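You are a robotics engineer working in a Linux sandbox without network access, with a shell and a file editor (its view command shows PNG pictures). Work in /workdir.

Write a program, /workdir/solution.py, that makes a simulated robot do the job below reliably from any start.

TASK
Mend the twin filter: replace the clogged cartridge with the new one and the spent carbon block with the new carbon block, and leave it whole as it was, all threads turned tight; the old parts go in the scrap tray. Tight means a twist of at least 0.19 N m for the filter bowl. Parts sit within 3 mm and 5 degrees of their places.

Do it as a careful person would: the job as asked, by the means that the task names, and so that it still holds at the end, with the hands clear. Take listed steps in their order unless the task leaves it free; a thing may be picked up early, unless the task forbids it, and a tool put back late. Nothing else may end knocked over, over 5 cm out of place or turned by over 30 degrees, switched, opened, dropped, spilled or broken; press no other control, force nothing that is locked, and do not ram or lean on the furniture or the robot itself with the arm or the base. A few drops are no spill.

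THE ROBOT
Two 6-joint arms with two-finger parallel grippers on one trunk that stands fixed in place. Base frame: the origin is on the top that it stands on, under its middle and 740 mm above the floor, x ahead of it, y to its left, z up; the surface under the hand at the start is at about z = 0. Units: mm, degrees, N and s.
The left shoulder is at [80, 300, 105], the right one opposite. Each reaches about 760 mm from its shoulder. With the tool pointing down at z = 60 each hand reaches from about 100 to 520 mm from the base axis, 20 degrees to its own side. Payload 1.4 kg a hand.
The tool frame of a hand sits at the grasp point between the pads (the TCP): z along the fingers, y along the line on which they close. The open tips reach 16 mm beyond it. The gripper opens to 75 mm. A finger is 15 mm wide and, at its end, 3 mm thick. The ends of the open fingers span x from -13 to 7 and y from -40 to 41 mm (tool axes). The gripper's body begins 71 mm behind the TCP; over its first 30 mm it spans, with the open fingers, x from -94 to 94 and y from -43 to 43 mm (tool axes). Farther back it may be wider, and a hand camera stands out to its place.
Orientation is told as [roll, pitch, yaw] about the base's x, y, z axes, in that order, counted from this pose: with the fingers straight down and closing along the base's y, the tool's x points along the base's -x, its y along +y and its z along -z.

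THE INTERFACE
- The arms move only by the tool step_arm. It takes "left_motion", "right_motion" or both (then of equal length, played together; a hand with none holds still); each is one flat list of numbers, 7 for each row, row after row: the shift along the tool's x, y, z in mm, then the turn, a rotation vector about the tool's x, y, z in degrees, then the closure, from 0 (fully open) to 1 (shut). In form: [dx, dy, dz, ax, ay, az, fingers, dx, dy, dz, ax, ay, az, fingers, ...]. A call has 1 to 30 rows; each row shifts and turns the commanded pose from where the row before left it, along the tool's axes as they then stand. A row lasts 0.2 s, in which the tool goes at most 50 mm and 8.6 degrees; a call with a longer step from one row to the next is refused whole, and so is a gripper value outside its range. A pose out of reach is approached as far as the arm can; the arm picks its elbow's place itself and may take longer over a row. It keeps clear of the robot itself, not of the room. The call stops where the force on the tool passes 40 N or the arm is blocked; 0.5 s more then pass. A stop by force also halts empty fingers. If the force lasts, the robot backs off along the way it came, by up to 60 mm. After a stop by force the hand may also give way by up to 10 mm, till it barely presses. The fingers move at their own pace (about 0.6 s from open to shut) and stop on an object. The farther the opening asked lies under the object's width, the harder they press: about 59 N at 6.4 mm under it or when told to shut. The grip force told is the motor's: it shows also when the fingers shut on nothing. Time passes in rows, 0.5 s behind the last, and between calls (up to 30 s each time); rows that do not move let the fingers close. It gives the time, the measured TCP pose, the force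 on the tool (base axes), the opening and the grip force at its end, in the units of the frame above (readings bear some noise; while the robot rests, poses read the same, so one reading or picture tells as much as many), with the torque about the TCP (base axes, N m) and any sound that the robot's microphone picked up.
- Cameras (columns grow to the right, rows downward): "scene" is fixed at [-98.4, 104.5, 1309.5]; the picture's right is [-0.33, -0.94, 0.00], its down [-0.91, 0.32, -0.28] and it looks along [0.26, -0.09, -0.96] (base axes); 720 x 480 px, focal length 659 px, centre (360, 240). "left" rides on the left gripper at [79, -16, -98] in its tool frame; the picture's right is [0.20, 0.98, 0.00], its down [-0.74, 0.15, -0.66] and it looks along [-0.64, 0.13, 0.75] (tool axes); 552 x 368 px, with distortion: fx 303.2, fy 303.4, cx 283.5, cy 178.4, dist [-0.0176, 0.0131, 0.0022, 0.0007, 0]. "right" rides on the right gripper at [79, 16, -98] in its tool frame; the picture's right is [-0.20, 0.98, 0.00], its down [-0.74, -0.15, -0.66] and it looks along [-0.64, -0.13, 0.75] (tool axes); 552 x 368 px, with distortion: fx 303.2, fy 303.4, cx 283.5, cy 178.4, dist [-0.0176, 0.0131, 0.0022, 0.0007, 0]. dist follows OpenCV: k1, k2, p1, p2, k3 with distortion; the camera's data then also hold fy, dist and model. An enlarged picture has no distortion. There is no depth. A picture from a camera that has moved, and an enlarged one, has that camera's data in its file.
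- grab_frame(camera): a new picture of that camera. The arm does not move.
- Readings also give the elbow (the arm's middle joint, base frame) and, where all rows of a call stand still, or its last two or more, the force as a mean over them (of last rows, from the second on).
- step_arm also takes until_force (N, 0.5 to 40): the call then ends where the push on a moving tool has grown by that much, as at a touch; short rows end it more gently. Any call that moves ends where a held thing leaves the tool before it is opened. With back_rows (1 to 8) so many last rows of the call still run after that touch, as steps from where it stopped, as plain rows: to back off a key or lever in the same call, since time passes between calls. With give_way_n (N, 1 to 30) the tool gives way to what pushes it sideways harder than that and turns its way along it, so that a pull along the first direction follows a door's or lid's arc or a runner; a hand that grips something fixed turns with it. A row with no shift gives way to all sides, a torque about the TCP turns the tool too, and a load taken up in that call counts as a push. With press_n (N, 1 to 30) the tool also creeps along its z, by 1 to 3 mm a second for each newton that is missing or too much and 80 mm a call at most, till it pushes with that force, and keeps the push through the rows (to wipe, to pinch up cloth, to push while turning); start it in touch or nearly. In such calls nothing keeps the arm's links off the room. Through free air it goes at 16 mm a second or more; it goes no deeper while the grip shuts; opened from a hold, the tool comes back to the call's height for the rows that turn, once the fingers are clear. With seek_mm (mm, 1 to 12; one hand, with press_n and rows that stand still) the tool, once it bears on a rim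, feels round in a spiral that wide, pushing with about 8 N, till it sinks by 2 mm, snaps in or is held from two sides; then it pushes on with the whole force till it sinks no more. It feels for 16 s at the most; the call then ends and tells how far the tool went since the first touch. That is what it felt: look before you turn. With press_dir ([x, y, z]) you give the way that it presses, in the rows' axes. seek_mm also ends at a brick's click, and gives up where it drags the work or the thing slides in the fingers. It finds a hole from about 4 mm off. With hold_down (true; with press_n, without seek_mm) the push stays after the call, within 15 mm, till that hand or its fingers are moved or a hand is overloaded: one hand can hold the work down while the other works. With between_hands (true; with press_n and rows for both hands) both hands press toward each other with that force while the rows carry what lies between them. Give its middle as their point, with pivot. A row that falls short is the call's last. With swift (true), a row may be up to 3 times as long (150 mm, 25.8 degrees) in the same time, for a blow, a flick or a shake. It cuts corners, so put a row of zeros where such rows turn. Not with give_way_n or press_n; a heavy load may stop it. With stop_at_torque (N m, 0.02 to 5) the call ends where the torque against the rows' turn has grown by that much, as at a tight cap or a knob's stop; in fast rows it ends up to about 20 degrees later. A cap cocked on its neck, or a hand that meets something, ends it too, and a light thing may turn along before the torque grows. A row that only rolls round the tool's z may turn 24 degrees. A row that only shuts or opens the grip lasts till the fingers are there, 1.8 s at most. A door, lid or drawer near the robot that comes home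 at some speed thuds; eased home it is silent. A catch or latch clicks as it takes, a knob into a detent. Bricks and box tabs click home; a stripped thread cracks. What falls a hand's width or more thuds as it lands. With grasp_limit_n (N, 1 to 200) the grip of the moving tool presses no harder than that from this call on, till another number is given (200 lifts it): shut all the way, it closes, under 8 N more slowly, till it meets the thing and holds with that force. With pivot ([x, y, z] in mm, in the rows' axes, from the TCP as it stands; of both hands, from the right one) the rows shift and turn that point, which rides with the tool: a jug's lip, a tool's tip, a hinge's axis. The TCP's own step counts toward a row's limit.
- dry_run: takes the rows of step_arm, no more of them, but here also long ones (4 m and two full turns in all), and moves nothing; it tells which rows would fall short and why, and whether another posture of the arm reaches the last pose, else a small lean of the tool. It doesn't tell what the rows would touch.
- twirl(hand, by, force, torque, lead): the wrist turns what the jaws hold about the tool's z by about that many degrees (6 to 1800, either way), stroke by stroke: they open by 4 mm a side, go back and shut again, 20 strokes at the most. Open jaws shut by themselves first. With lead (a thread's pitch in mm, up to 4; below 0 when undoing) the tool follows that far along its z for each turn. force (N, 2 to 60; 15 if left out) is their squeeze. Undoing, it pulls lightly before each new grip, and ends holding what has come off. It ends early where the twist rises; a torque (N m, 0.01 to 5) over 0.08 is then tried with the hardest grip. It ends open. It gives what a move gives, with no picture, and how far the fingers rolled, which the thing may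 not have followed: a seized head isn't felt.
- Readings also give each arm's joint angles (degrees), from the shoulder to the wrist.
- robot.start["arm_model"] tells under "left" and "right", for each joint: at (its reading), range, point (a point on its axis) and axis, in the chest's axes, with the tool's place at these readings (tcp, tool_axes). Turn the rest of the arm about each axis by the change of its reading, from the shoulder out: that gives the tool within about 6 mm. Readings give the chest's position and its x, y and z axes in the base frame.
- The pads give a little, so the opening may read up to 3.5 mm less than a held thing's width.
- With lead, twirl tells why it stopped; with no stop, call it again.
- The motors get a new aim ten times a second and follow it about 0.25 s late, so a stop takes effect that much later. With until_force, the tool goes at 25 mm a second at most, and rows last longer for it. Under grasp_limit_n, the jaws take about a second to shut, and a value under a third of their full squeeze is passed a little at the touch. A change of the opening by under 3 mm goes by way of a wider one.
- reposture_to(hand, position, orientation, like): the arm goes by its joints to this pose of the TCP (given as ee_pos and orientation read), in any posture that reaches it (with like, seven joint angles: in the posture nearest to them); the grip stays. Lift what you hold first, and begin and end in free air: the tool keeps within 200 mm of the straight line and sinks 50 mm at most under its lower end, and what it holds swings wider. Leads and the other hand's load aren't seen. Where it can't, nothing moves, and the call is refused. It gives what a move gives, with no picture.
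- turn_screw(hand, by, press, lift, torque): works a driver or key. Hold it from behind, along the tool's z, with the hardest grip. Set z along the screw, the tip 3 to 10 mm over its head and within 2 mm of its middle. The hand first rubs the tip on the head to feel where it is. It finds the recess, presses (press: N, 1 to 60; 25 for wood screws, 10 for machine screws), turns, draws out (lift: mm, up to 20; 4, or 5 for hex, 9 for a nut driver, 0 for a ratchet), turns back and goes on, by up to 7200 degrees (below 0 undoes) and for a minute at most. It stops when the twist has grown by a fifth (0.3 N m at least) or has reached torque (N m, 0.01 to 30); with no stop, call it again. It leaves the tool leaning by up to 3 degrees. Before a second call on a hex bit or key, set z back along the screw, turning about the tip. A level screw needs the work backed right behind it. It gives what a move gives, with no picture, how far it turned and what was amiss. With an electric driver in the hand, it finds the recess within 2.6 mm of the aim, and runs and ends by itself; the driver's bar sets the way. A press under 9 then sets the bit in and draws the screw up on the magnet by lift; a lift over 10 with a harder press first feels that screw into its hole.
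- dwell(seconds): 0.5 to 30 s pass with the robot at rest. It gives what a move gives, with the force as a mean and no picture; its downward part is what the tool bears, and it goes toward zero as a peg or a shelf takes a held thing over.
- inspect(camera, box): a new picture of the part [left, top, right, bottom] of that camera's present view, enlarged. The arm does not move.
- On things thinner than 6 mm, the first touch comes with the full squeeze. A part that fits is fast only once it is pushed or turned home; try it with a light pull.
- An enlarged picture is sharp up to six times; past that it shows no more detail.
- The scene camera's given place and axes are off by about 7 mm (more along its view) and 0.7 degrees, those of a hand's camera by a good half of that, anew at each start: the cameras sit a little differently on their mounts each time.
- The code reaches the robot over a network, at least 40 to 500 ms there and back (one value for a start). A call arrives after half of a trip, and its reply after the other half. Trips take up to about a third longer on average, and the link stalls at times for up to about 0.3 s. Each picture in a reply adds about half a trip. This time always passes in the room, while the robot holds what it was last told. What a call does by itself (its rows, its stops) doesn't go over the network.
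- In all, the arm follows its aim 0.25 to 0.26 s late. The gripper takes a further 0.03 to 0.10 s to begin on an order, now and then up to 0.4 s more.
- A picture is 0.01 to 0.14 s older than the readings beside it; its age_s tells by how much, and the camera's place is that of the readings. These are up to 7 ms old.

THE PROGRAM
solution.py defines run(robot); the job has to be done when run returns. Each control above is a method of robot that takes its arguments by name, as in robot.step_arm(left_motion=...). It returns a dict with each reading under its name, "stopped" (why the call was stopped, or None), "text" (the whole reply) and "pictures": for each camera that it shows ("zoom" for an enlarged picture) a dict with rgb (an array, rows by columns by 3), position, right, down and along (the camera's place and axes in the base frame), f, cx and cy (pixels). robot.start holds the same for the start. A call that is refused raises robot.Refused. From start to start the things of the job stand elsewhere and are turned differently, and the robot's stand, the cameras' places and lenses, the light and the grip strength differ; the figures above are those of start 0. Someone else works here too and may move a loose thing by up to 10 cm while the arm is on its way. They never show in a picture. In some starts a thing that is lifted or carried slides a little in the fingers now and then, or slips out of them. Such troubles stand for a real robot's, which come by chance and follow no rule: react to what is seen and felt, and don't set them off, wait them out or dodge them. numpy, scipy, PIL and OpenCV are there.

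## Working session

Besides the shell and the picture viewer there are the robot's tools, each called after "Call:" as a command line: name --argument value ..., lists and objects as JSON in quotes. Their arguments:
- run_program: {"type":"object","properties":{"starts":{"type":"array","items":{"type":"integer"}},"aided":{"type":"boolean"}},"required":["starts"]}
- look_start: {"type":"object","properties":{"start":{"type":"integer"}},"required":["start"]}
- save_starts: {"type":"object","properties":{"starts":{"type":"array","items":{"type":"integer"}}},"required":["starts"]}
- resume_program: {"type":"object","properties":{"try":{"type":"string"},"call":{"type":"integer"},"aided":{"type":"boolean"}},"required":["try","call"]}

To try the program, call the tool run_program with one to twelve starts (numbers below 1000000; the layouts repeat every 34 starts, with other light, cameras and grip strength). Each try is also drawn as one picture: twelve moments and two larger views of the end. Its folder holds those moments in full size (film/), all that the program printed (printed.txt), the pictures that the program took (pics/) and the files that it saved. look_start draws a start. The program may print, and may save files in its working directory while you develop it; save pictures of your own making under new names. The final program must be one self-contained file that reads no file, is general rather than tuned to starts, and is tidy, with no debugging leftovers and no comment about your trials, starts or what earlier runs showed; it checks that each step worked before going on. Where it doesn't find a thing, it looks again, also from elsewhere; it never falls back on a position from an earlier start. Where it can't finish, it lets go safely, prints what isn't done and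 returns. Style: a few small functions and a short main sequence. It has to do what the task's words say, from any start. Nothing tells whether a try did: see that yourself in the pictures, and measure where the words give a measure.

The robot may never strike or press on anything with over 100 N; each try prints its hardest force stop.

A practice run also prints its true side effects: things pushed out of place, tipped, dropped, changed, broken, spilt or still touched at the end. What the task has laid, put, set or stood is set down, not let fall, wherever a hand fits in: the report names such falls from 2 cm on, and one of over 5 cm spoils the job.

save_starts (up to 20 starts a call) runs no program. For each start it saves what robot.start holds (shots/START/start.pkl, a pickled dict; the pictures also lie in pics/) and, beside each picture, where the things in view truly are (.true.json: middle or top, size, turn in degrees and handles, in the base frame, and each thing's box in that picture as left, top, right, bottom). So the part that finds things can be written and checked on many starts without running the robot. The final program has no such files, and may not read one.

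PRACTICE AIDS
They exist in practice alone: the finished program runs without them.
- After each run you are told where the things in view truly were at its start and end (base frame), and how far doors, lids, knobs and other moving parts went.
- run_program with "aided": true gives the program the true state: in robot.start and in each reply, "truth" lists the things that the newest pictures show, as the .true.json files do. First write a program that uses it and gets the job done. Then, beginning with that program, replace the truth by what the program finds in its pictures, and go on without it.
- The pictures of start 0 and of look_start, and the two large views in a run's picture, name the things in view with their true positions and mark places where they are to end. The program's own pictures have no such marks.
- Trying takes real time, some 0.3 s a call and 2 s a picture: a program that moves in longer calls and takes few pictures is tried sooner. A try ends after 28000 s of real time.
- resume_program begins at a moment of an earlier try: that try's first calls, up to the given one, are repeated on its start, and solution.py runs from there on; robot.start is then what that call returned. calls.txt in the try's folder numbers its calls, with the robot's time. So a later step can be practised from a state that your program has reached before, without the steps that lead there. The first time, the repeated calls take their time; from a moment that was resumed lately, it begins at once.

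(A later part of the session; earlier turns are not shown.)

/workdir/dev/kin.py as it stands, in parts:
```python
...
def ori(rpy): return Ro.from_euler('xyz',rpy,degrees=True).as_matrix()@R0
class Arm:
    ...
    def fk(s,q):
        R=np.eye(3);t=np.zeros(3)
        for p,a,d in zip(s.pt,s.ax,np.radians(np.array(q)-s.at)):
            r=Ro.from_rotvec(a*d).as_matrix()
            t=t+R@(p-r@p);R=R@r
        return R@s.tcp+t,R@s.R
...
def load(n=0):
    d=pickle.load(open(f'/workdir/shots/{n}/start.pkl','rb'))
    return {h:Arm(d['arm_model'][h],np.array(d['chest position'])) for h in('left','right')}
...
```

View /workdir/t.png

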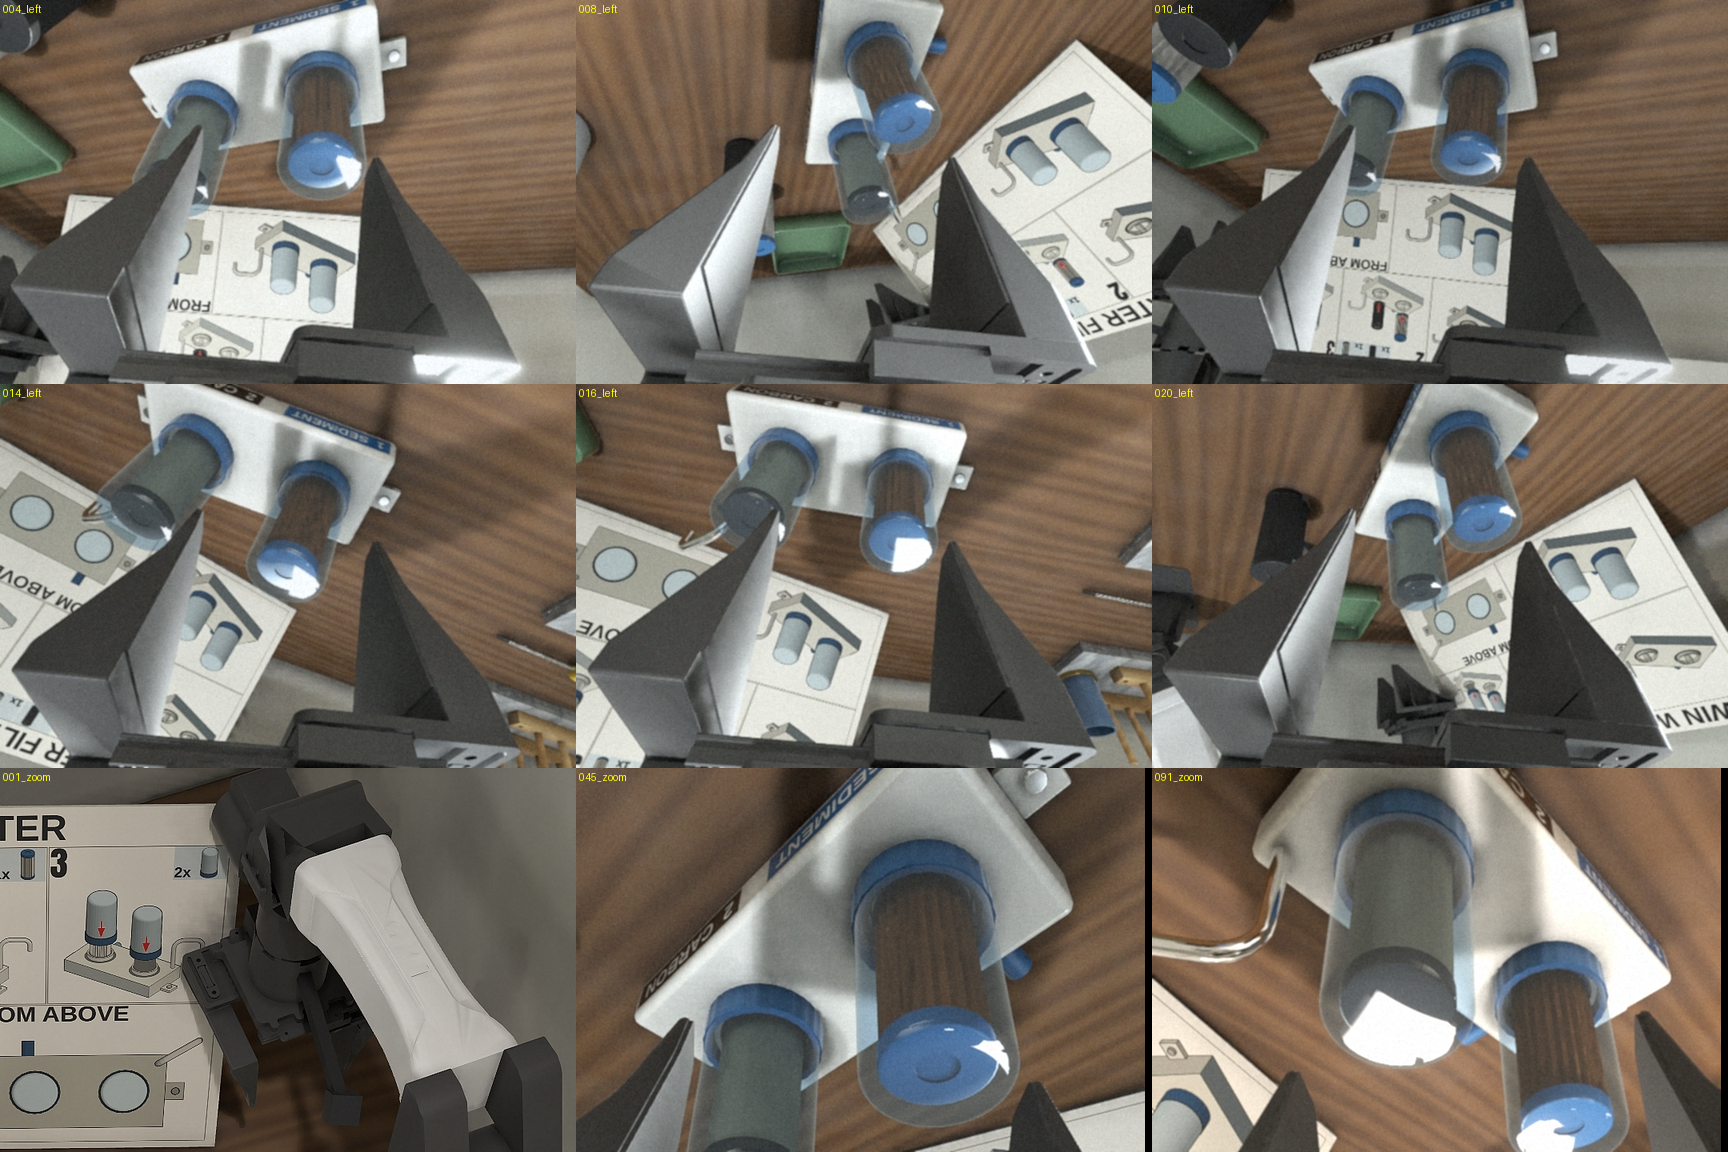

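```bash
cd /workdir; cat > dev/ov.py <<'E'
import pickle,numpy as np,cv2,sys
st,log=pickle.load(open('runs/004_start0/log.pkl','rb'))
pics=[(r['pictures'],r,l) for n,k,r,l in log if r['pictures']]
print(pics[1][1]['truth'][:3]); print({k:v for k,v in pics[15][0]['zoom'].items() if k!='rgb'},pics[15][0]['zoom']['rgb'].shape)
def proj(c,P):
    Q=(np.asarray(P)-c['position'])@np.array([c['right'],c['down'],c['along']]).T
    return Q[...,:2]/Q[...,2:]*c['f']+[c['cx'],c['cy']]
def circ(x,y,z,r): a=np.linspace(0,2*np.pi,60); return np.c_[x+r*np.cos(a),y+r*np.sin(a),z+0*a]
out=[]
for i in (1,2,4,5,15,16,17,18,-1):
    c=list(pics[i][0].values())[0]; im=c['rgb'].copy()
    for y in(122,18):
        for z,r in((28,29.5),(120,21)):
            cv2.polylines(im,[(proj(c,circ(310,y,z,r))*16).astype(np.int32)],False,(255,0,0),1,cv2.LINE_AA,4)
    out.append(cv2.resize(im,(552,368)))
cv2.imwrite('t.png',np.vstack([np.hstack(out[i:i+3]) for i in(0,3,6)])[...,::-1])
E
python3 dev/ov.py
```

```text
[{'name': 'new cartridge', 'centre': [203.0, -111.0, 46.0], 'size': [42.0, 42.0, 92.0], 'yaw': 134.0, 'tilt': 0, 'foot_top_z': [0.0, 92.0]}, {'name': 'new carbon block', 'centre': [190.0, -32.0, 46.0], 'size': [42.0, 42.0, 92.0], 'yaw': -96.0, 'tilt': 0, 'foot_top_z': [0.0, 92.0]}, {'name': 'filter bowl', 'centre': [310.0, 122.0, 80.0], 'size': [59.0, 59.0, 102.0], 'yaw': -90.0, 'tilt': 0, 'foot_top_z': [28.0, 131.0]}]
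{'position': array([170.7, 204.5, 256.7]), 'right': array([0.7067, 0.7073, 0.0163]), 'down': array([ 0.3546, -0.3742,  0.8569]), 'along': array([ 0.6122, -0.5999, -0.5153]), 'f': 601.3, 'cx': 291.4, 'cy': 359.3, 'age_s': 0.116} (372, 552, 3)
```

View /workdir/t.png

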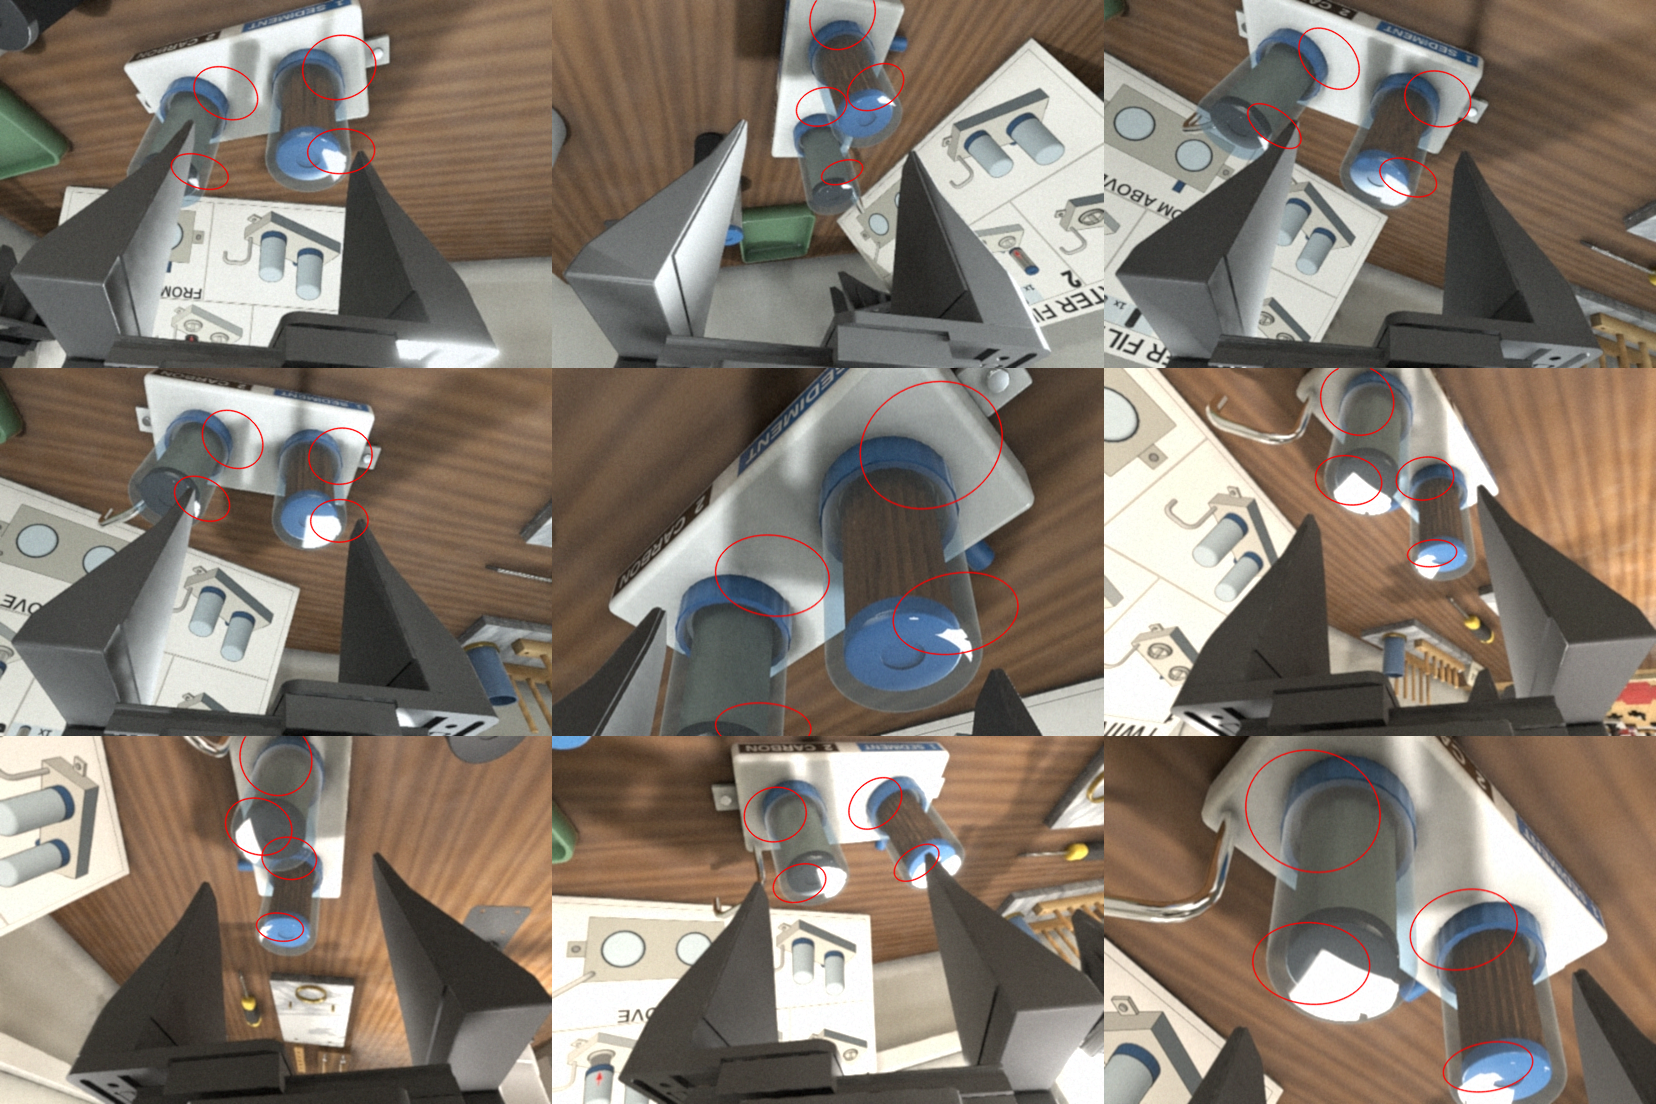

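```bash
cd /workdir; cat > dev/geo.py <<'E'
import json,numpy as np,cv2
c=json.load(open('runs/003_start0/pics/002_zoom.json')); im=cv2.imread('runs/003_start0/pics/002_zoom.png')
A=np.array([c['right'],c['down'],c['along']]);C=np.array(c['position'])
def un(u,v,z):
    d=A.T@[(u-c['cx'])/c['f'],(v-c['cy'])/c['f'],1]; return C+d*(z-C[2])/d[2]
for n,u,v,z in(('cap1',143.5,240,120),('cap2',334,178,120),('nb',501,371,92),('nc',634,302,92)): print(n,un(u,v,z))
def proj(P):
    Q=(P-C)@A.T; return Q[...,:2]/Q[...,2:]*c['f']+[c['cx'],c['cy']]
off=un(143.5,240,120)/2+un(334,178,120)/2-[310,70,120]
xs=np.arange(110,-70,-.2);ys=np.arange(150,-170,-.2)
Y,X=np.meshgrid(ys,xs); P=np.stack([X+310,Y+70,0*X+28],-1)+off
uv=proj(P).astype(np.float32); o=cv2.remap(im,uv[...,0],uv[...,1],cv2.INTER_CUBIC)
for x in range(-60,110,20): cv2.line(o,(0,int((110-x)*5)),(1600,int((110-x)*5)),(0,255,0),1);cv2.putText(o,str(x),(0,int((110-x)*5)),0,.5,(0,255,255))
for y in range(-160,150,20): cv2.line(o,(int((150-y)*5),0),(int((150-y)*5),900),(0,255,0),1);cv2.putText(o,str(y),(int((150-y)*5),12),0,.5,(0,255,255))
cv2.imwrite('t.png',o)
E
python3 dev/geo.py
```

```text
cap1 [300.88612277 110.81973078 120.        ]
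cap2 [300.01885752   7.97935888 120.        ]
nb [181.17834822 -41.33014568  92.        ]
nc [ 192.86944947 -119.25573047   92.        ]
```

View /workdir/t.png

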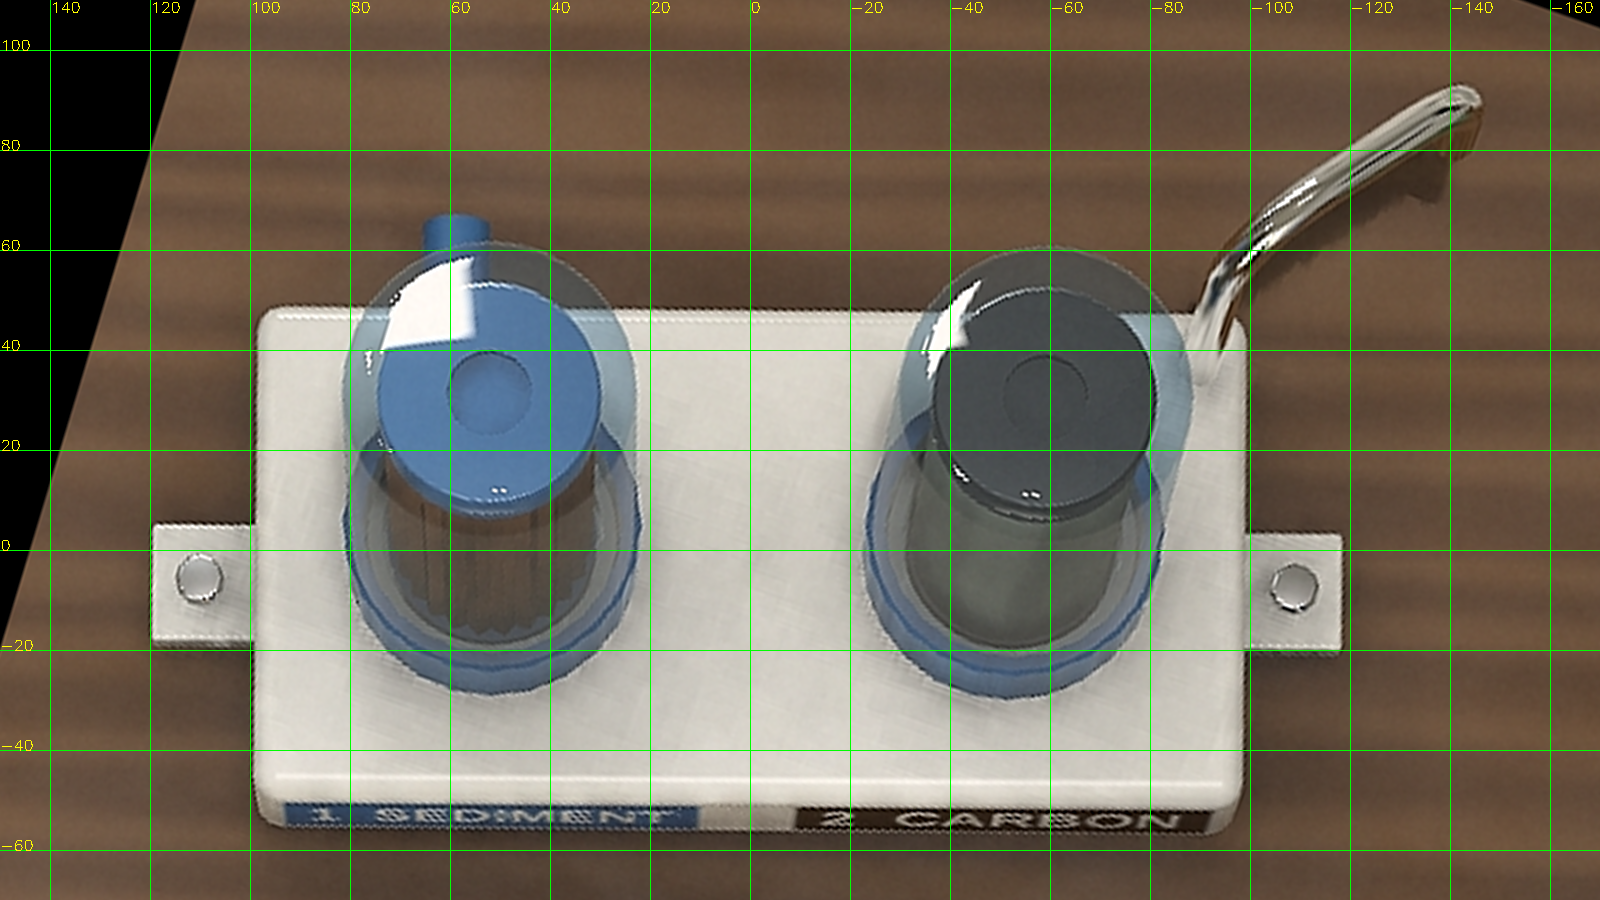

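```bash
cd /workdir; cat > dev/vis0.py <<'E'
import pickle,numpy as np,cv2,sys
from scipy.spatial.transform import Rotation as Ro
from scipy.optimize import least_squares
from scipy.ndimage import map_coordinates
np.set_printoptions(precision=2,suppress=True,linewidth=200)
class Cam:
    def __init__(s,p):
        s.rgb=p['rgb']; s.K=np.array([p['f'],p.get('fy',p['f'])]); s.c=np.array([p['cx'],p['cy']])-.5
        s.dist=np.array(p.get('dist',np.zeros(5)),float)
        s.p=np.array(p['position'],float); s.R=Ro.from_matrix(np.array([p['right'],p['down'],p['along']]).T).as_matrix()
        im=cv2.GaussianBlur(s.rgb.astype(np.float32),(0,0),.8)+4
        s.blue=(im[...,2]-im[...,0])/im.sum(2); s.lum=np.log(im.mean(2)); s.im=im
    def proj(s,P,pose=None):
        p,R=pose or (s.p,s.R)
        Q=(P-p)@R; x=Q[...,0]/Q[...,2]; y=Q[...,1]/Q[...,2]
        k1,k2,p1,p2,k3=s.dist; r=np.minimum(x*x+y*y,2); g=1+r*(k1+r*(k2+r*k3))
        return np.stack([x*g+2*p1*x*y+p2*(r+2*x*x),y*g+p1*(r+2*y*y)+2*p2*x*y],-1)*s.K+s.c
def samp(a,uv): return map_coordinates(a,[uv[...,1],uv[...,0]],order=1,mode='nearest')
G=dict(hx=48.,hy=100.,h=28.,rr=4.,rc=29.5,hc=42.,cap=21.,zc=120.,tw=12.,tl=120.,th=3.)
def model(C,G=G):
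    "edge points, tangents, outward dirs, kind ; C = camera place in filter frame"
    out=[]
    def add(P,T,N,kind): out.append((P,np.broadcast_to(T,P.shape),np.broadcast_to(N,P.shape),np.full(len(P),kind)))
    r=G['rr']; hx,hy=G['hx']-r,G['hy']-r
    for ax in(0,1):
        for sg in(-1,1):
            n=np.zeros(3);n[ax]=sg; t=np.zeros(3);t[1-ax]=1
            half=(hx,hy)[ax]; L=(hy,hx)[ax]
            near=C[ax]*sg>half+r
            s=np.linspace(-L+2,L-2,int(L/2))
            if ax==1: s=s[abs(s)>(15 if near else 0)]
            if near and ax==0 and sg<0: continue
            P=n*half+s[:,None]*t+[0,0,r if near else G['h']-r]
            N=np.cross(P-C,t);N/=np.linalg.norm(N,axis=1)[:,None];N*=np.sign(N@(n+[0,0,-1 if near else 1]))[:,None]
            add(P+r*N,t,N,0 if not near else 4)
    for y in(52,-52):
        c=np.array([0,y,0.]); a=np.linspace(0,2*np.pi,48,endpoint=False)
        N=np.c_[np.cos(a),np.sin(a),0*a];T=np.c_[-np.sin(a),np.cos(a),0*a]
        face=(N@(C-c))>G['rc']+5
        add((c+N*G['rc']+[0,0,G['h']+.4])[face],T[face],N[face],1)
        add((c+N*G['cap']+[0,0,G['zc']])[~face],T[~face],N[~face],2 if y>0 else 3)
    for sg in(-1,1):
        s=np.linspace(-9,9,6)[:,None]
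        add(np.array([0,sg*G['tl'],G['th'] if C[1]*sg<G['tl'] else 0])+s*[1,0,0],np.array([1.,0,0]),np.array([0,sg,0.]),5)
        for sx in(-1,1):
            add(np.array([sx*G['tw'],sg*110,G['th'] if C[0]*sx<G['tw'] else 0])+s*[0,.8,0],np.array([0,1.,0]),np.array([sx,0,0.]),5)
    return [np.concatenate(x) for x in zip(*out)]
def visible(P,C,kind):
    t=np.linspace(.01,.8,120)[:,None,None]; Q=P+(C-P)*t
    hid=((abs(Q[...,0])<47)&(abs(Q[...,1])<99)&(Q[...,2]<26)&(Q[...,2]>2)).any(0)&(kind==5)
    for y in(52,-52):
        d=np.hypot(Q[...,0],Q[...,1]-y)
        own=(np.hypot(P[:,0],P[:,1]-y)<31)
        hid|=((d<31)&(Q[...,2]>28)&(Q[...,2]<132)).any(0)&~own
    return ~hid
def gmask(cam,h):
    m=np.zeros(cam.rgb.shape[:2],np.uint8)
    polys={'right':[[(208,138),(228,190),(232,300),(290,300),(300,330),(410,320),(368,110),(385,110),(552,250),(552,368),(55,368),(62,335),(100,265)]],
           'left':[[(195,112),(200,125),(160,330),(280,330),(285,308),(335,308),(342,190),(360,143),(370,150),(510,345),(510,368),(50,368),(5,270),(100,195)]]}[h]
    cv2.fillPoly(m,[np.array(p) for p in polys],1); return cv2.dilate(m,np.ones((7,7)))
def match(cam,pose,rng,mask,G=G):
    P,T,N,kind=model(pose[0],G); ok=visible(P,pose[0],kind)
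    uv=cam.proj(P,pose); t=cam.proj(P+T*.1,pose)-uv; n=np.c_[t[:,1],-t[:,0]]; n/=np.linalg.norm(n,axis=1)[:,None]
    n*=np.sign(((cam.proj(P+N*.1,pose)-uv)*n).sum(1))[:,None]
    H,W=cam.lum.shape
    ok&=(uv>3).all(1)&(uv<[W-4,H-4]).all(1)&(samp(mask.astype(float),uv)==0)
    s=np.arange(-rng,rng+.01,.25); L=uv[:,None]+s[:,None]*n[:,None]
    d=lambda a:samp(a,L-n[:,None])-samp(a,L+n[:,None])
    b,l=d(cam.im[...,2]-cam.im[...,0]),d(cam.im.mean(2)); k=kind[:,None]
    sc=np.where((k==0)|(k==4)|(k==5),d(cam.im[...,2]),np.where(k==1,-d(cam.im[...,0]),np.where(k==2,d(cam.im[...,2])*1.5,abs(l)*2)))
    j=(sc*(1-.4*(s/rng)**2)).argmax(1); j2=np.clip(j[:,None]+np.arange(-4,5),0,len(s)-1); j=j2[np.arange(len(j)),np.take_along_axis(sc,j2,1).argmax(1)]
    w=sc[np.arange(len(j)),j]
    ok&=(w>10)&(j>0)&(j<len(s)-1)
    return P,uv+s[j][:,None]*n,n,ok,kind
def bump(pose,x): return (pose[0]+x[:3],Ro.from_rotvec(np.radians(x[3:6])).as_matrix()@pose[1])
def coarse(cam,pose,mask):
    P=[];tgt=[]
    for x in np.arange(-42,43,12):
        for y in np.arange(-94,95,12):
            if min(np.hypot(x,y-52),np.hypot(x,y+52))>33: P.append([x,y,28]);tgt.append(0)
    for x in np.arange(-45,46,10):
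        for y in(-110,110):
            if abs(x)>15:P.append([x,y,0]);tgt.append(1)
    for y in np.arange(-94,95,12): P.append([-58,y,0]);tgt.append(1);P.append([56,y,28]);tgt.append(1)
    for y in(52,-52):
        a0=np.arctan2(pose[0][1]-y,pose[0][0])
        for a in a0+np.linspace(-1.2,1.2,12): P.append([29.5*np.cos(a),y+29.5*np.sin(a),35]);tgt.append(2)
    for a in np.arange(12)*.52: P.append([15*np.cos(a),52+15*np.sin(a),120]);tgt.append(2)
    P=np.array(P,float);tgt=np.array(tgt); ok=visible(P,pose[0],tgt);P=P[ok];tgt=tgt[ok]
    M=[((abs(cam.blue)<.08)&(cam.lum>np.log(110))),cam.blue<-.1,cam.blue>.1]
    M=np.array([cv2.GaussianBlur(np.where(mask,.4,m).astype(np.float32),(0,0),2) for m in M]); M=np.pad(M,((0,0),(1,1),(1,1)),constant_values=.4)
    best=(-1,)
    for dz in np.arange(-8,9,2):
      for dy in np.arange(-8,9,1):
        for dx in np.arange(-8,9,1):
            ps=(pose[0],pose[1]@Ro.from_rotvec(np.radians([dx,dy,dz])).as_matrix())
            uv=np.clip(cam.proj(P,ps).round().astype(int)+1,0,[M.shape[2]-1,M.shape[1]-1])
            sc=(M[tgt,uv[:,1],uv[:,0]]*np.where(tgt==2,2,1)).sum()
            if sc>best[0]:best=(sc,ps)
    return best[1]
def fit(cam,pose,mask,G=G,rngs=(10,8,6,4,3,2,2)):
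    p0=pose
    for rng in rngs:
        P,uv,n,ok,kind=match(cam,pose,rng,mask,G)
        f=lambda x:np.r_[((cam.proj(P[ok],bump(pose,x))-uv[ok])*n[ok]).sum(1),(pose[0]+x[:3]-p0[0])/30]
        r=least_squares(f,np.zeros(6),loss='cauchy',f_scale=rng/4); pose=bump(pose,r.x)
    return pose,r,(P,uv,n,ok,kind)
def draw(cam,pose,m,sc=1):
    P,uv,n,ok,kind=m; im=cv2.resize(cam.rgb,None,fx=sc,fy=sc,interpolation=cv2.INTER_CUBIC)
    for q,o in zip(cam.proj(P,pose),ok): cv2.circle(im,tuple((((q+.5)*sc-.5)*16).astype(int)),16,(255,0,0) if o else (255,255,0),-1,cv2.LINE_AA,4)
    return im
if __name__=='__main__':
    st,log=pickle.load(open(sys.argv[1]+'/log.pkl','rb'))
    O=np.array([t['centre'] for t in st['truth'] if t['name']=='filter bowl']).mean(0)*[1,1,0]
    out=[];res=[]
    for n,k,r,l in log:
        if n!='grab_frame':continue
        h=k['camera'];cam=Cam(r['pictures'][h]);mask=gmask(cam,h)
        pose=coarse(cam,(cam.p-O,cam.R),mask); pose,rr,m=fit(cam,pose,mask)
        cov=np.linalg.inv(rr.jac.T@rr.jac)*.3**2
        print(h,'dp',pose[0]+O-cam.p,'dR',Ro.from_matrix(pose[1]@cam.R.T).as_rotvec(degrees=True),'n',m[3].sum(),'med %.2f'%np.median(abs(rr.fun)),'sd',np.sqrt(np.diag(cov)))
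        out.append(draw(cam,pose,m)); res.append((h,cam,pose,l))
    pickle.dump((O,st,[(h,p,l,c.__dict__) for h,c,p,l in res]),open(sys.argv[1]+'/poses.pkl','wb'))
    sel=[out[i] for i in(0,1,3,5,14,15,16,17,18)]
    cv2.imwrite('t.png',np.vstack([np.hstack(sel[i:i+3]) for i in(0,3,6)])[...,::-1])
E
time python3 dev/vis0.py runs/004_start0
```

```text
left dp [10.94  5.93  6.5 ] dR [3.32 3.73 2.61] n 121 med 0.28 sd [0.42 0.38 0.22 0.06 0.09 0.07]
left dp [ 17.5  -10.99   8.39] dR [6.99 4.92 2.26] n 81 med 0.26 sd [0.59 0.43 0.29 0.09 0.1  0.12]
left dp [10.1   5.2   5.66] dR [3.22 4.07 2.53] n 127 med 0.25 sd [0.47 0.53 0.29 0.08 0.09 0.08]
left dp [9.95 4.75 3.17] dR [2.97 4.21 2.49] n 134 med 0.26 sd [0.49 0.44 0.29 0.07 0.11 0.07]
left dp [10.23  5.03  4.5 ] dR [3.38 3.12 2.63] n 126 med 0.46 sd [0.61 0.5  0.32 0.08 0.13 0.08]
left dp [5.71 7.55 5.  ] dR [2.97 3.47 2.67] n 105 med 0.25 sd [0.44 0.36 0.29 0.06 0.09 0.07]
left dp [5.95 7.58 6.35] dR [3.14 2.9  2.54] n 112 med 0.26 sd [0.39 0.3  0.22 0.06 0.09 0.06]
left dp [ 8.94 -9.12  7.98] dR [5.92 4.2  5.02] n 76 med 0.28 sd [0.67 0.54 0.34 0.11 0.11 0.12]
left dp [12.03  4.    6.86] dR [3.46 3.89 2.56] n 132 med 0.32 sd [0.69 0.63 0.35 0.09 0.13 0.09]
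left dp [9.71 3.64 1.95] dR [3.21 3.82 2.56] n 128 med 0.26 sd [0.46 0.44 0.28 0.06 0.1  0.07]
left dp [10.49  5.32  5.68] dR [3.28 3.76 2.74] n 125 med 0.26 sd [0.48 0.38 0.23 0.06 0.1  0.07]
left dp [9.7  4.47 4.95] dR [3.59 3.93 2.64] n 124 med 0.26 sd [0.56 0.46 0.27 0.07 0.11 0.08]
left dp [8.99 5.87 5.63] dR [3.1  4.01 2.78] n 127 med 0.26 sd [0.54 0.44 0.34 0.06 0.1  0.07]
left dp [6.87 7.07 6.25] dR [3.07 3.36 2.64] n 113 med 0.25 sd [0.56 0.37 0.28 0.06 0.12 0.07]
right dp [  2.69 -19.51 -16.93] dR [ 1.68 -3.96  2.84] n 77 med 0.45 sd [0.58 0.45 0.3  0.11 0.11 0.11]
right dp [ 7.59  1.63 -9.68] dR [ 0.04 -1.83  1.51] n 88 med 0.24 sd [0.35 0.32 0.58 0.12 0.07 0.06]
right dp [11.38 -9.13 -1.05] dR [-2.55  0.36  1.65] n 110 med 0.26 sd [0.56 0.5  0.36 0.08 0.11 0.07]
right dp [10.12 -8.12 -0.14] dR [-2.6  -0.02  1.6 ] n 92 med 0.25 sd [0.48 0.58 0.68 0.12 0.12 0.1 ]
right dp [  1.96  -6.68 -18.39] dR [-1.56 -3.54  1.64] n 79 med 0.36 sd [0.51 0.45 0.31 0.08 0.1  0.09]
right dp [  2.11 -12.15 -10.63] dR [ 1.16 -3.36  2.35] n 69 med 0.47 sd [0.41 0.43 0.34 0.11 0.08 0.1 ]
right dp [  1.69 -13.55 -15.6 ] dR [ 0.02 -3.55  2.55] n 81 med 0.50 sd [0.63 0.48 0.31 0.08 0.15 0.11]
right dp [  5.87 -21.79 -18.52] dR [ 2.12 -3.42  3.52] n 80 med 0.30 sd [0.52 0.48 0.31 0.1  0.09 0.11]
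right dp [ 9.14 -4.28  2.01] dR [-3.32  0.16  1.06] n 105 med 0.24 sd [0.5  0.73 0.55 0.13 0.11 0.09]
right dp [12.28  2.17  5.57] dR [-4.55  0.82  0.84] n 121 med 0.28 sd [0.48 0.71 0.32 0.11 0.09 0.09]
right dp [  8.94 -13.66 -19.87] dR [-0.18 -3.32  2.47] n 86 med 0.47 sd [0.78 0.62 0.57 0.1  0.16 0.17]
right dp [  4.79 -16.65 -20.5 ] dR [ 0.25 -3.64  2.58] n 89 med 0.44 sd [0.76 0.58 0.37 0.08 0.14 0.13]
right dp [  5.34 -18.   -20.88] dR [ 3.64 -2.21  1.15] n 110 med 0.27 sd [0.54 0.37 0.39 0.1  0.12 0.06]
right dp [  3.83 -15.09 -19.91] dR [ 0.36 -3.84  3.  ] n 82 med 0.32 sd [0.67 0.59 0.41 0.11 0.13 0.11]
real	0m6.876s
user	0m6.383s
sys	0m0.567s
```

View /workdir/t.png

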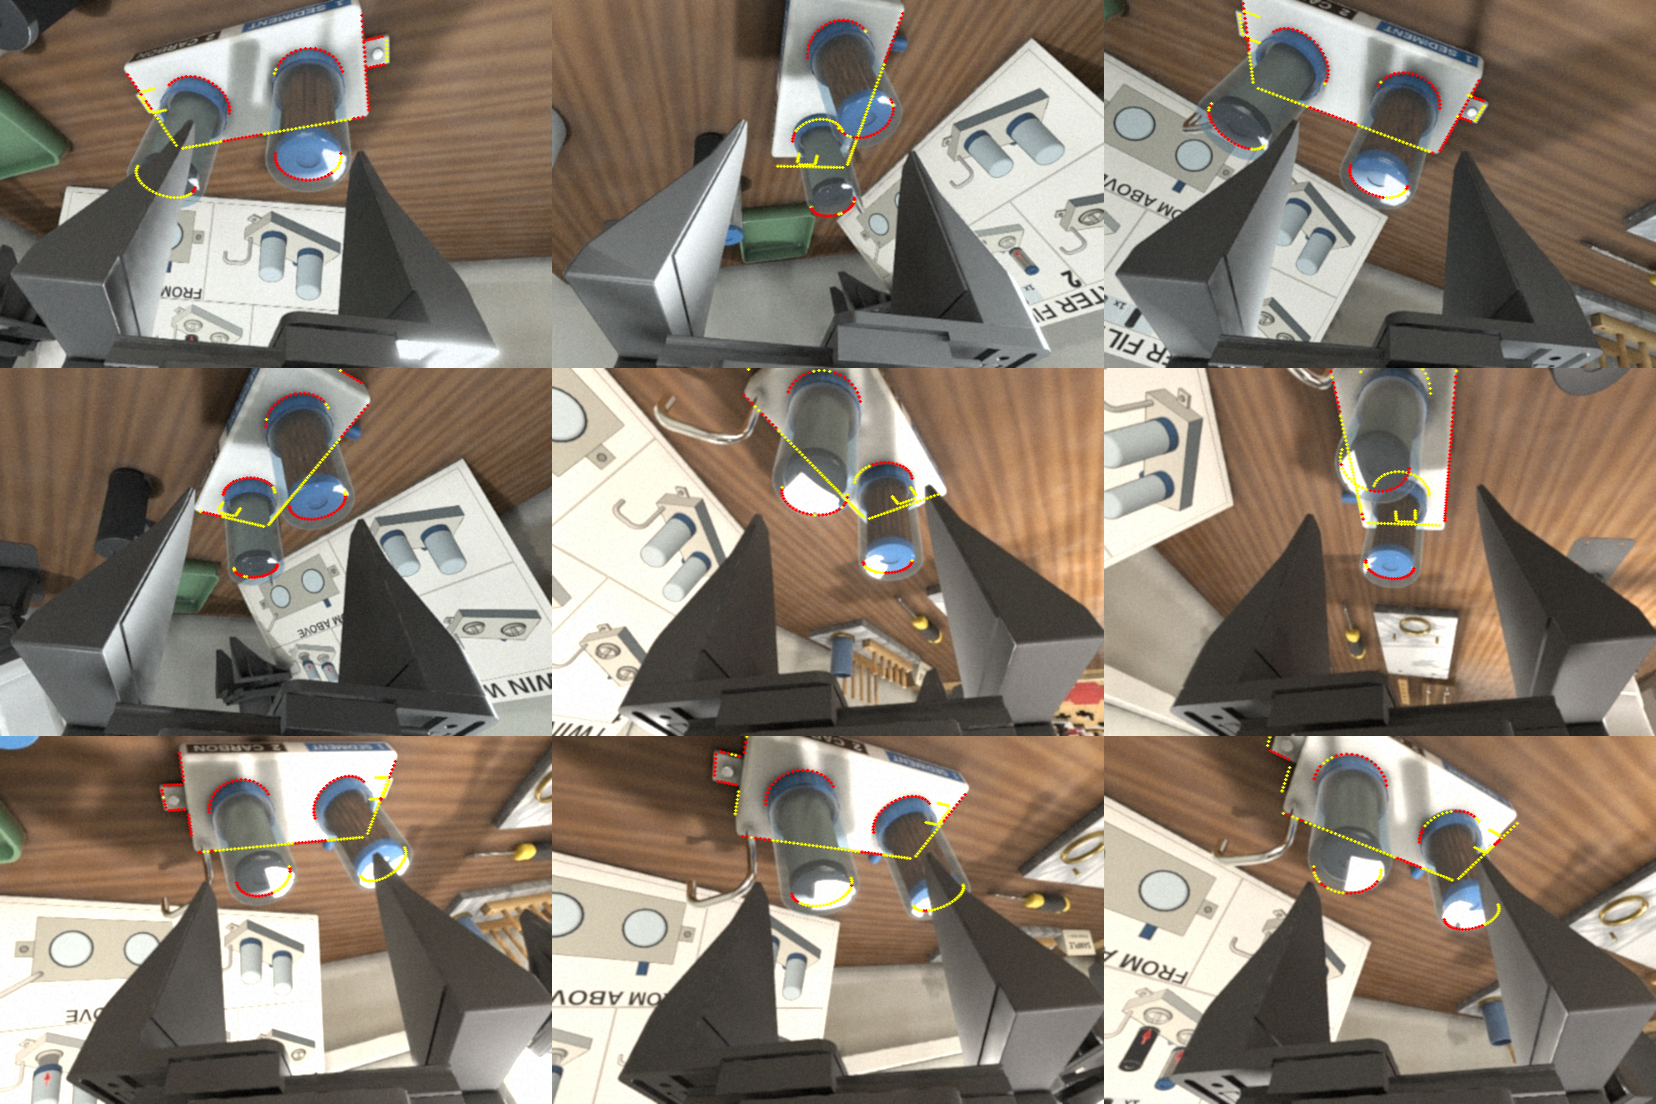

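```bash
cd /workdir; cat > dev/cal0.py <<'E'
import sys; sys.path.insert(0,'dev')
from vis0 import *
from kin import Arm,ori
O,st,data=pickle.load(open(sys.argv[1]+'/poses.pkl','rb'))
for h in('left','right'):
    A=Arm(st['arm_model'][h],np.array(st['chest position']))
    V=[]
    for hh,p,l,d in data:
        if hh!=h: continue
        c=Cam.__new__(Cam);c.__dict__=d
        q=np.array(l[h+'_joint angles'])[A.idx]; tp,tR=np.array(l[h+'_ee_pos']),ori(l[h+'_orientation'])
        a,B=A.fk(q)
        V.append((c,q,tp,tR,p))
        if len(V)<4: print('fk-read',a-tp,Ro.from_matrix(B@tR.T).as_rotvec(degrees=True),'mount',tR.T@(c.p-tp))
    def pose(v,x):
        c,q,tp,tR,_=v
        a,B=A.fk(q);a2,B2=A.fk(q+x[:6]); D=B2@B.T
        return a2+D@(c.p-a)+B2@x[6:9]-O, D@c.R@Ro.from_rotvec(np.radians(x[9:12])).as_matrix()
    sig=np.r_[[3]*6,[3]*3,[.4]*3]
    def f(x):
        r=[]
        for v in V:
            p,R=pose(v,x); r+=[*(p-v[4][0]),*(4*Ro.from_matrix(R@v[4][1].T).as_rotvec(degrees=True))]
        return np.r_[r,x/sig]
    good=V
    V=[v for v in good if (h=='left' or abs((v[4][0]+O-v[0].p)[2])<7)]
    x=least_squares(f,np.zeros(12),loss='cauchy').x; V=good
    print(h,x)
    for rng in(8,6,4,3,2,2):
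        M=[match(v[0],pose(v,x),rng,gmask(v[0],h)) for v in V]
        def g(x): return np.concatenate([((v[0].proj(m[0][m[3]],pose(v,x))-m[1][m[3]])*m[2][m[3]]).sum(1) for v,m in zip(V,M)]+[x/sig*2])
        r=least_squares(g,x,loss='cauchy',f_scale=rng/4);x=r.x
    print(h,x,np.median(abs(r.fun)))
    for v in V:
        p0=pose(v,x); p,rr,m=fit(v[0],p0,gmask(v[0],h),rngs=(3,2,2))
        print(v[1],'dp',p[0]-p0[0],'dR',Ro.from_matrix(p[1]@p0[1].T).as_rotvec(degrees=True),m[3].sum(),'%.2f'%np.median(abs(rr.fun)))
E
python3 dev/cal0.py runs/004_start0
```

```text
fk-read [0.11 0.29 0.48] [-0.   -0.03  0.03] mount [ 79.26 -15.88 -97.11]
fk-read [-0.28 -0.08 -0.21] [ 0.08  0.01 -0.04] mount [ 79.18 -16.95 -97.29]
fk-read [ 0.08 -0.09  0.3 ] [-0.03 -0.09 -0.08] mount [ 79.28 -16.07 -97.32]
left [-2.76  4.05 -2.97  4.1  -0.23 -0.19  2.13  3.18 -1.98 -0.24  0.08 -0.02]
left [ -3.74   1.91   0.73   1.19  -1.31   0.76  -6.33   2.67 -11.15   1.37   0.     2.13] 0.689547488267422
[42.4 -0.5 92.8 75.  89.9 13.4] dp [-2.86  0.37 -0.77] dR [-0.01 -0.83 -0.19] 121 0.28
[ 47.5 -17.3 100.8  75.2  93.4 -44.2] dp [6.14 4.   0.09] dR [-0.58  1.38 -0.45] 89 0.25
[ 42.9 -13.6  99.8  73.   89.2  10.6] dp [-0.46  1.   -2.68] dR [-0.31 -0.28 -0.2 ] 127 0.25
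[ 38.5 -14.7 107.4  65.9  86.8  39.8] dp [-3.67 -3.63 -3.1 ] dR [ 0.41 -0.9   0.05] 132 0.26
[42.3  4.9 80.7 85.3 88.8 36.4] dp [-5.15  0.07 -0.04] dR [ 0.42 -1.17 -0.27] 123 0.29
[ 47.  -18.2 104.4  71.2  92.6 -28.7] dp [ 2.92  4.57 -1.95] dR [-0.94  0.59 -0.46] 105 0.22
[ 45.5  -5.7  97.8  72.3  90.9 -18. ] dp [-1.48  3.26 -0.35] dR [-0.63 -0.46 -0.43] 112 0.26
[ 46.8 -13.6  99.5  74.7  92.6 -33.8] dp [ 3.73  4.37 -0.48] dR [-0.72  0.8  -0.13] 99 0.24
[43.9 -4.6 87.5 82.6 89.6 12.3] dp [-1.45  1.85 -1.09] dR [-0.17 -0.49 -0.35] 131 0.31
[ 39.9 -11.7  98.9  73.4  86.9  46.4] dp [-5.53 -4.09 -3.5 ] dR [ 0.72 -1.19  0.18] 123 0.28
[41.8 -3.9 95.2 73.7 88.8 18.5] dp [-3.82 -0.79 -1.75] dR [ 0.1  -1.    0.03] 125 0.25
[42.  -7.6 97.2 73.9 89.  21.6] dp [-4.33 -1.12 -2.84] dR [ 0.41 -0.88 -0.05] 125 0.26
[ 43.9 -18.5 100.   74.6  89.8   0.3] dp [ 1.21  3.02 -3.37] dR [-0.64  0.02 -0.06] 127 0.25
[ 45.   -9.5  98.2  73.4  90.9 -12. ] dp [-0.67  3.45 -1.34] dR [-0.72 -0.22 -0.32] 112 0.26
fk-read [ 0.24  0.06 -0.2 ] [ 0.07  0.03 -0.06] mount [ 78.38  15.96 -97.57]
fk-read [ 0.37  0.06 -0.19] [-0.03 -0.02  0.01] mount [ 77.49  16.8  -97.69]
fk-read [ 0.18 -0.34  0.14] [ 0.   -0.05 -0.03] mount [ 77.9  15.9 -98. ]
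right [-1.42  0.21  0.52  1.55  0.04 -3.09 -6.96  1.72 -0.93  0.02 -0.05 -0.18]
right [-0.65 -3.69  3.39 -0.42  0.02 -1.15  2.22 -2.86 20.74 -1.8   0.   -3.33] 0.7160573198644452
[57.  21.5 63.3 81.3 91.  -7.5] dp [ 2.13 -1.89 -1.29] dR [0.65 0.28 0.23] 72 0.27
[ 57.6  23.9  58.2  86.4  90.7 -37.6] dp [-0.95 -2.01 -2.33] dR [ 0.91  0.28 -1.39] 96 0.28
[55.4  7.8 78.8 71.6 87.9 41. ] dp [-6.33  1.39 -3.87] dR [-0.17 -1.31 -0.2 ] 98 0.43
[54.6  6.  87.3 63.7 88.6 25.2] dp [-3.18 -2.28 -2.06] dR [ 0.28 -0.82  0.6 ] 75 0.40
[56.  27.3 53.9 87.2 89.1 16.9] dp [ 6.59 -1.35 -1.32] dR [0.93 1.05 0.15] 84 0.39
[ 58.1  24.7  61.9  81.6  91.  -27.7] dp [-0.22  0.44  1.84] dR [ 0.06  0.26 -0.15] 67 0.37
[56.2 26.6 57.5 83.9 89.4  9.4] dp [ 0.33  0.49 -1.51] dR [ 0.56  0.01 -0.02] 73 0.33
[57.1 22.7 58.3 86.1 90.2 -6.9] dp [ 4.95 -7.81 -4.07] dR [1.82 0.55 1.25] 80 0.36
[55.2  4.1 86.8 65.  88.4 28.9] dp [11.88 -7.12  7.6 ] dR [1.09 2.7  1.27] 101 0.52
[55.5 13.1 70.3 77.8 88.1 39.4] dp [-4.54  2.16 -2.43] dR [-0.42 -1.08 -0.29] 101 0.46
[56.2  4.  85.3 66.8 89.3  6.5] dp [ 8.26 -2.3  -1.13] dR [0.5  1.02 0.9 ] 81 0.42
[57.1 12.8 69.  79.7 89.7  8.5] dp [ 3.33 -2.48 -3.28] dR [0.74 0.34 0.29] 84 0.36
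[ 58.   16.1  67.8  80.7  91.2 -42.4] dp [-2.21 -2.92 -4.05] dR [ 1.15  0.37 -1.6 ] 100 0.28
[56.8 15.1 68.1 79.7 89.9  1.1] dp [ 2.87 -1.57 -3.6 ] dR [0.54 0.2  0.93] 86 0.40
```

```bash
cd /workdir; python3 - <<'E'
import re
s=open('dev/cal0.py').read()
s=s.replace("    print(h,x)\n","    print(h,x); print(f(x)[:-12].reshape(-1,6)/[1,1,1,4,4,4]); continue\n")
open('dev/cal1.py','w').write(s)
E
python3 dev/cal1.py runs/004_start0 | head -20
```

```text
fk-read [0.11 0.29 0.48] [-0.   -0.03  0.03] mount [ 79.26 -15.88 -97.11]
fk-read [-0.28 -0.08 -0.21] [ 0.08  0.01 -0.04] mount [ 79.18 -16.95 -97.29]
fk-read [ 0.08 -0.09  0.3 ] [-0.03 -0.09 -0.08] mount [ 79.28 -16.07 -97.32]
left [-2.76  4.05 -2.97  4.1  -0.23 -0.19  2.13  3.18 -1.98 -0.24  0.08 -0.02]
[[-0.47  0.33 -1.85 -0.1   0.07  0.01]
 [-9.08 17.17 -1.29 -3.56 -1.39  0.33]
 [-1.75  0.22  0.93  0.05 -0.32  0.07]
 [-0.31 -0.09  0.57  0.12 -0.19  0.14]
 [ 2.42 -0.3  -2.65 -0.09  0.69  0.02]
 [ 1.83 -1.05  3.01  0.42  0.14 -0.14]
 [ 3.55 -0.58 -0.19  0.16  0.76  0.05]
 [-0.34 15.57 -0.83 -2.62 -0.56 -2.41]
 [-1.9   0.83 -1.13 -0.14 -0.19  0.06]
 [ 1.23  0.03  0.66 -0.01  0.13  0.08]
 [-0.26  0.51 -1.04 -0.08  0.06 -0.12]
 [ 0.08  0.74  0.19 -0.35 -0.13 -0.01]
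 [-1.83 -0.38  2.16  0.19 -0.3  -0.21]
 [ 1.89 -0.56  0.63  0.22  0.32 -0.06]]
fk-read [ 0.24  0.06 -0.2 ] [ 0.07  0.03 -0.06] mount [ 78.38  15.96 -97.57]
fk-read [ 0.37  0.06 -0.19] [-0.03 -0.02  0.01] mount [ 77.49  16.8  -97.69]
```

```bash
cd /workdir; cat > dev/sift0.py <<'E'
import sys,time; sys.path.insert(0,'dev')
from vis0 import *
O,st,data=pickle.load(open(sys.argv[1]+'/poses.pkl','rb'))
sift=cv2.SIFT_create(contrastThreshold=.01,edgeThreshold=8)
F=[]
for h,p,l,d in data:
    c=Cam.__new__(Cam);c.__dict__=d
    g=cv2.cvtColor(c.rgb,cv2.COLOR_RGB2GRAY)
    k,ds=sift.detectAndCompute(g,1-gmask(c,h)); F.append((c,k,ds,p))
print([len(f[1]) for f in F])
out=[]
for i,j in((0,2),(0,3),(2,10),(14,19),(16,17),(0,5)):
    a,b=F[i],F[j]
    m=[x for x,y in cv2.BFMatcher().knnMatch(a[2],b[2],k=2) if x.distance<.8*y.distance]
    u=np.array([a[1][x.queryIdx].pt for x in m]);v=np.array([b[1][x.trainIdx].pt for x in m])
    Fm,inl=cv2.findFundamentalMat(u,v,cv2.FM_RANSAC,1.0); inl=inl.ravel()>0
    print(i,j,len(m),inl.sum())
    im=a[0].rgb.copy()
    for x,y in zip(u[inl],v[inl]): cv2.circle(im,tuple(x.astype(int)),2,(255,0,0),-1); cv2.line(im,tuple(x.astype(int)),tuple((x+(y-x)*.2).astype(int)),(0,255,0))
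    out.append(im)
cv2.imwrite('t.png',np.vstack([np.hstack(out[i:i+3]) for i in(0,3)])[...,::-1])
E
python3 dev/sift0.py runs/004_start0
```

```text
[1626, 1424, 1702, 1532, 1600, 1543, 1485, 1477, 1720, 1600, 1639, 1644, 1693, 1585, 1236, 1241, 1257, 1184, 1184, 996, 1297, 1291, 1196, 1265, 1282, 1302, 1302, 1377]
0 2 255 126
0 3 150 37
2 10 234 116
14 19 152 52
16 17 175 69
0 5 132 24
```

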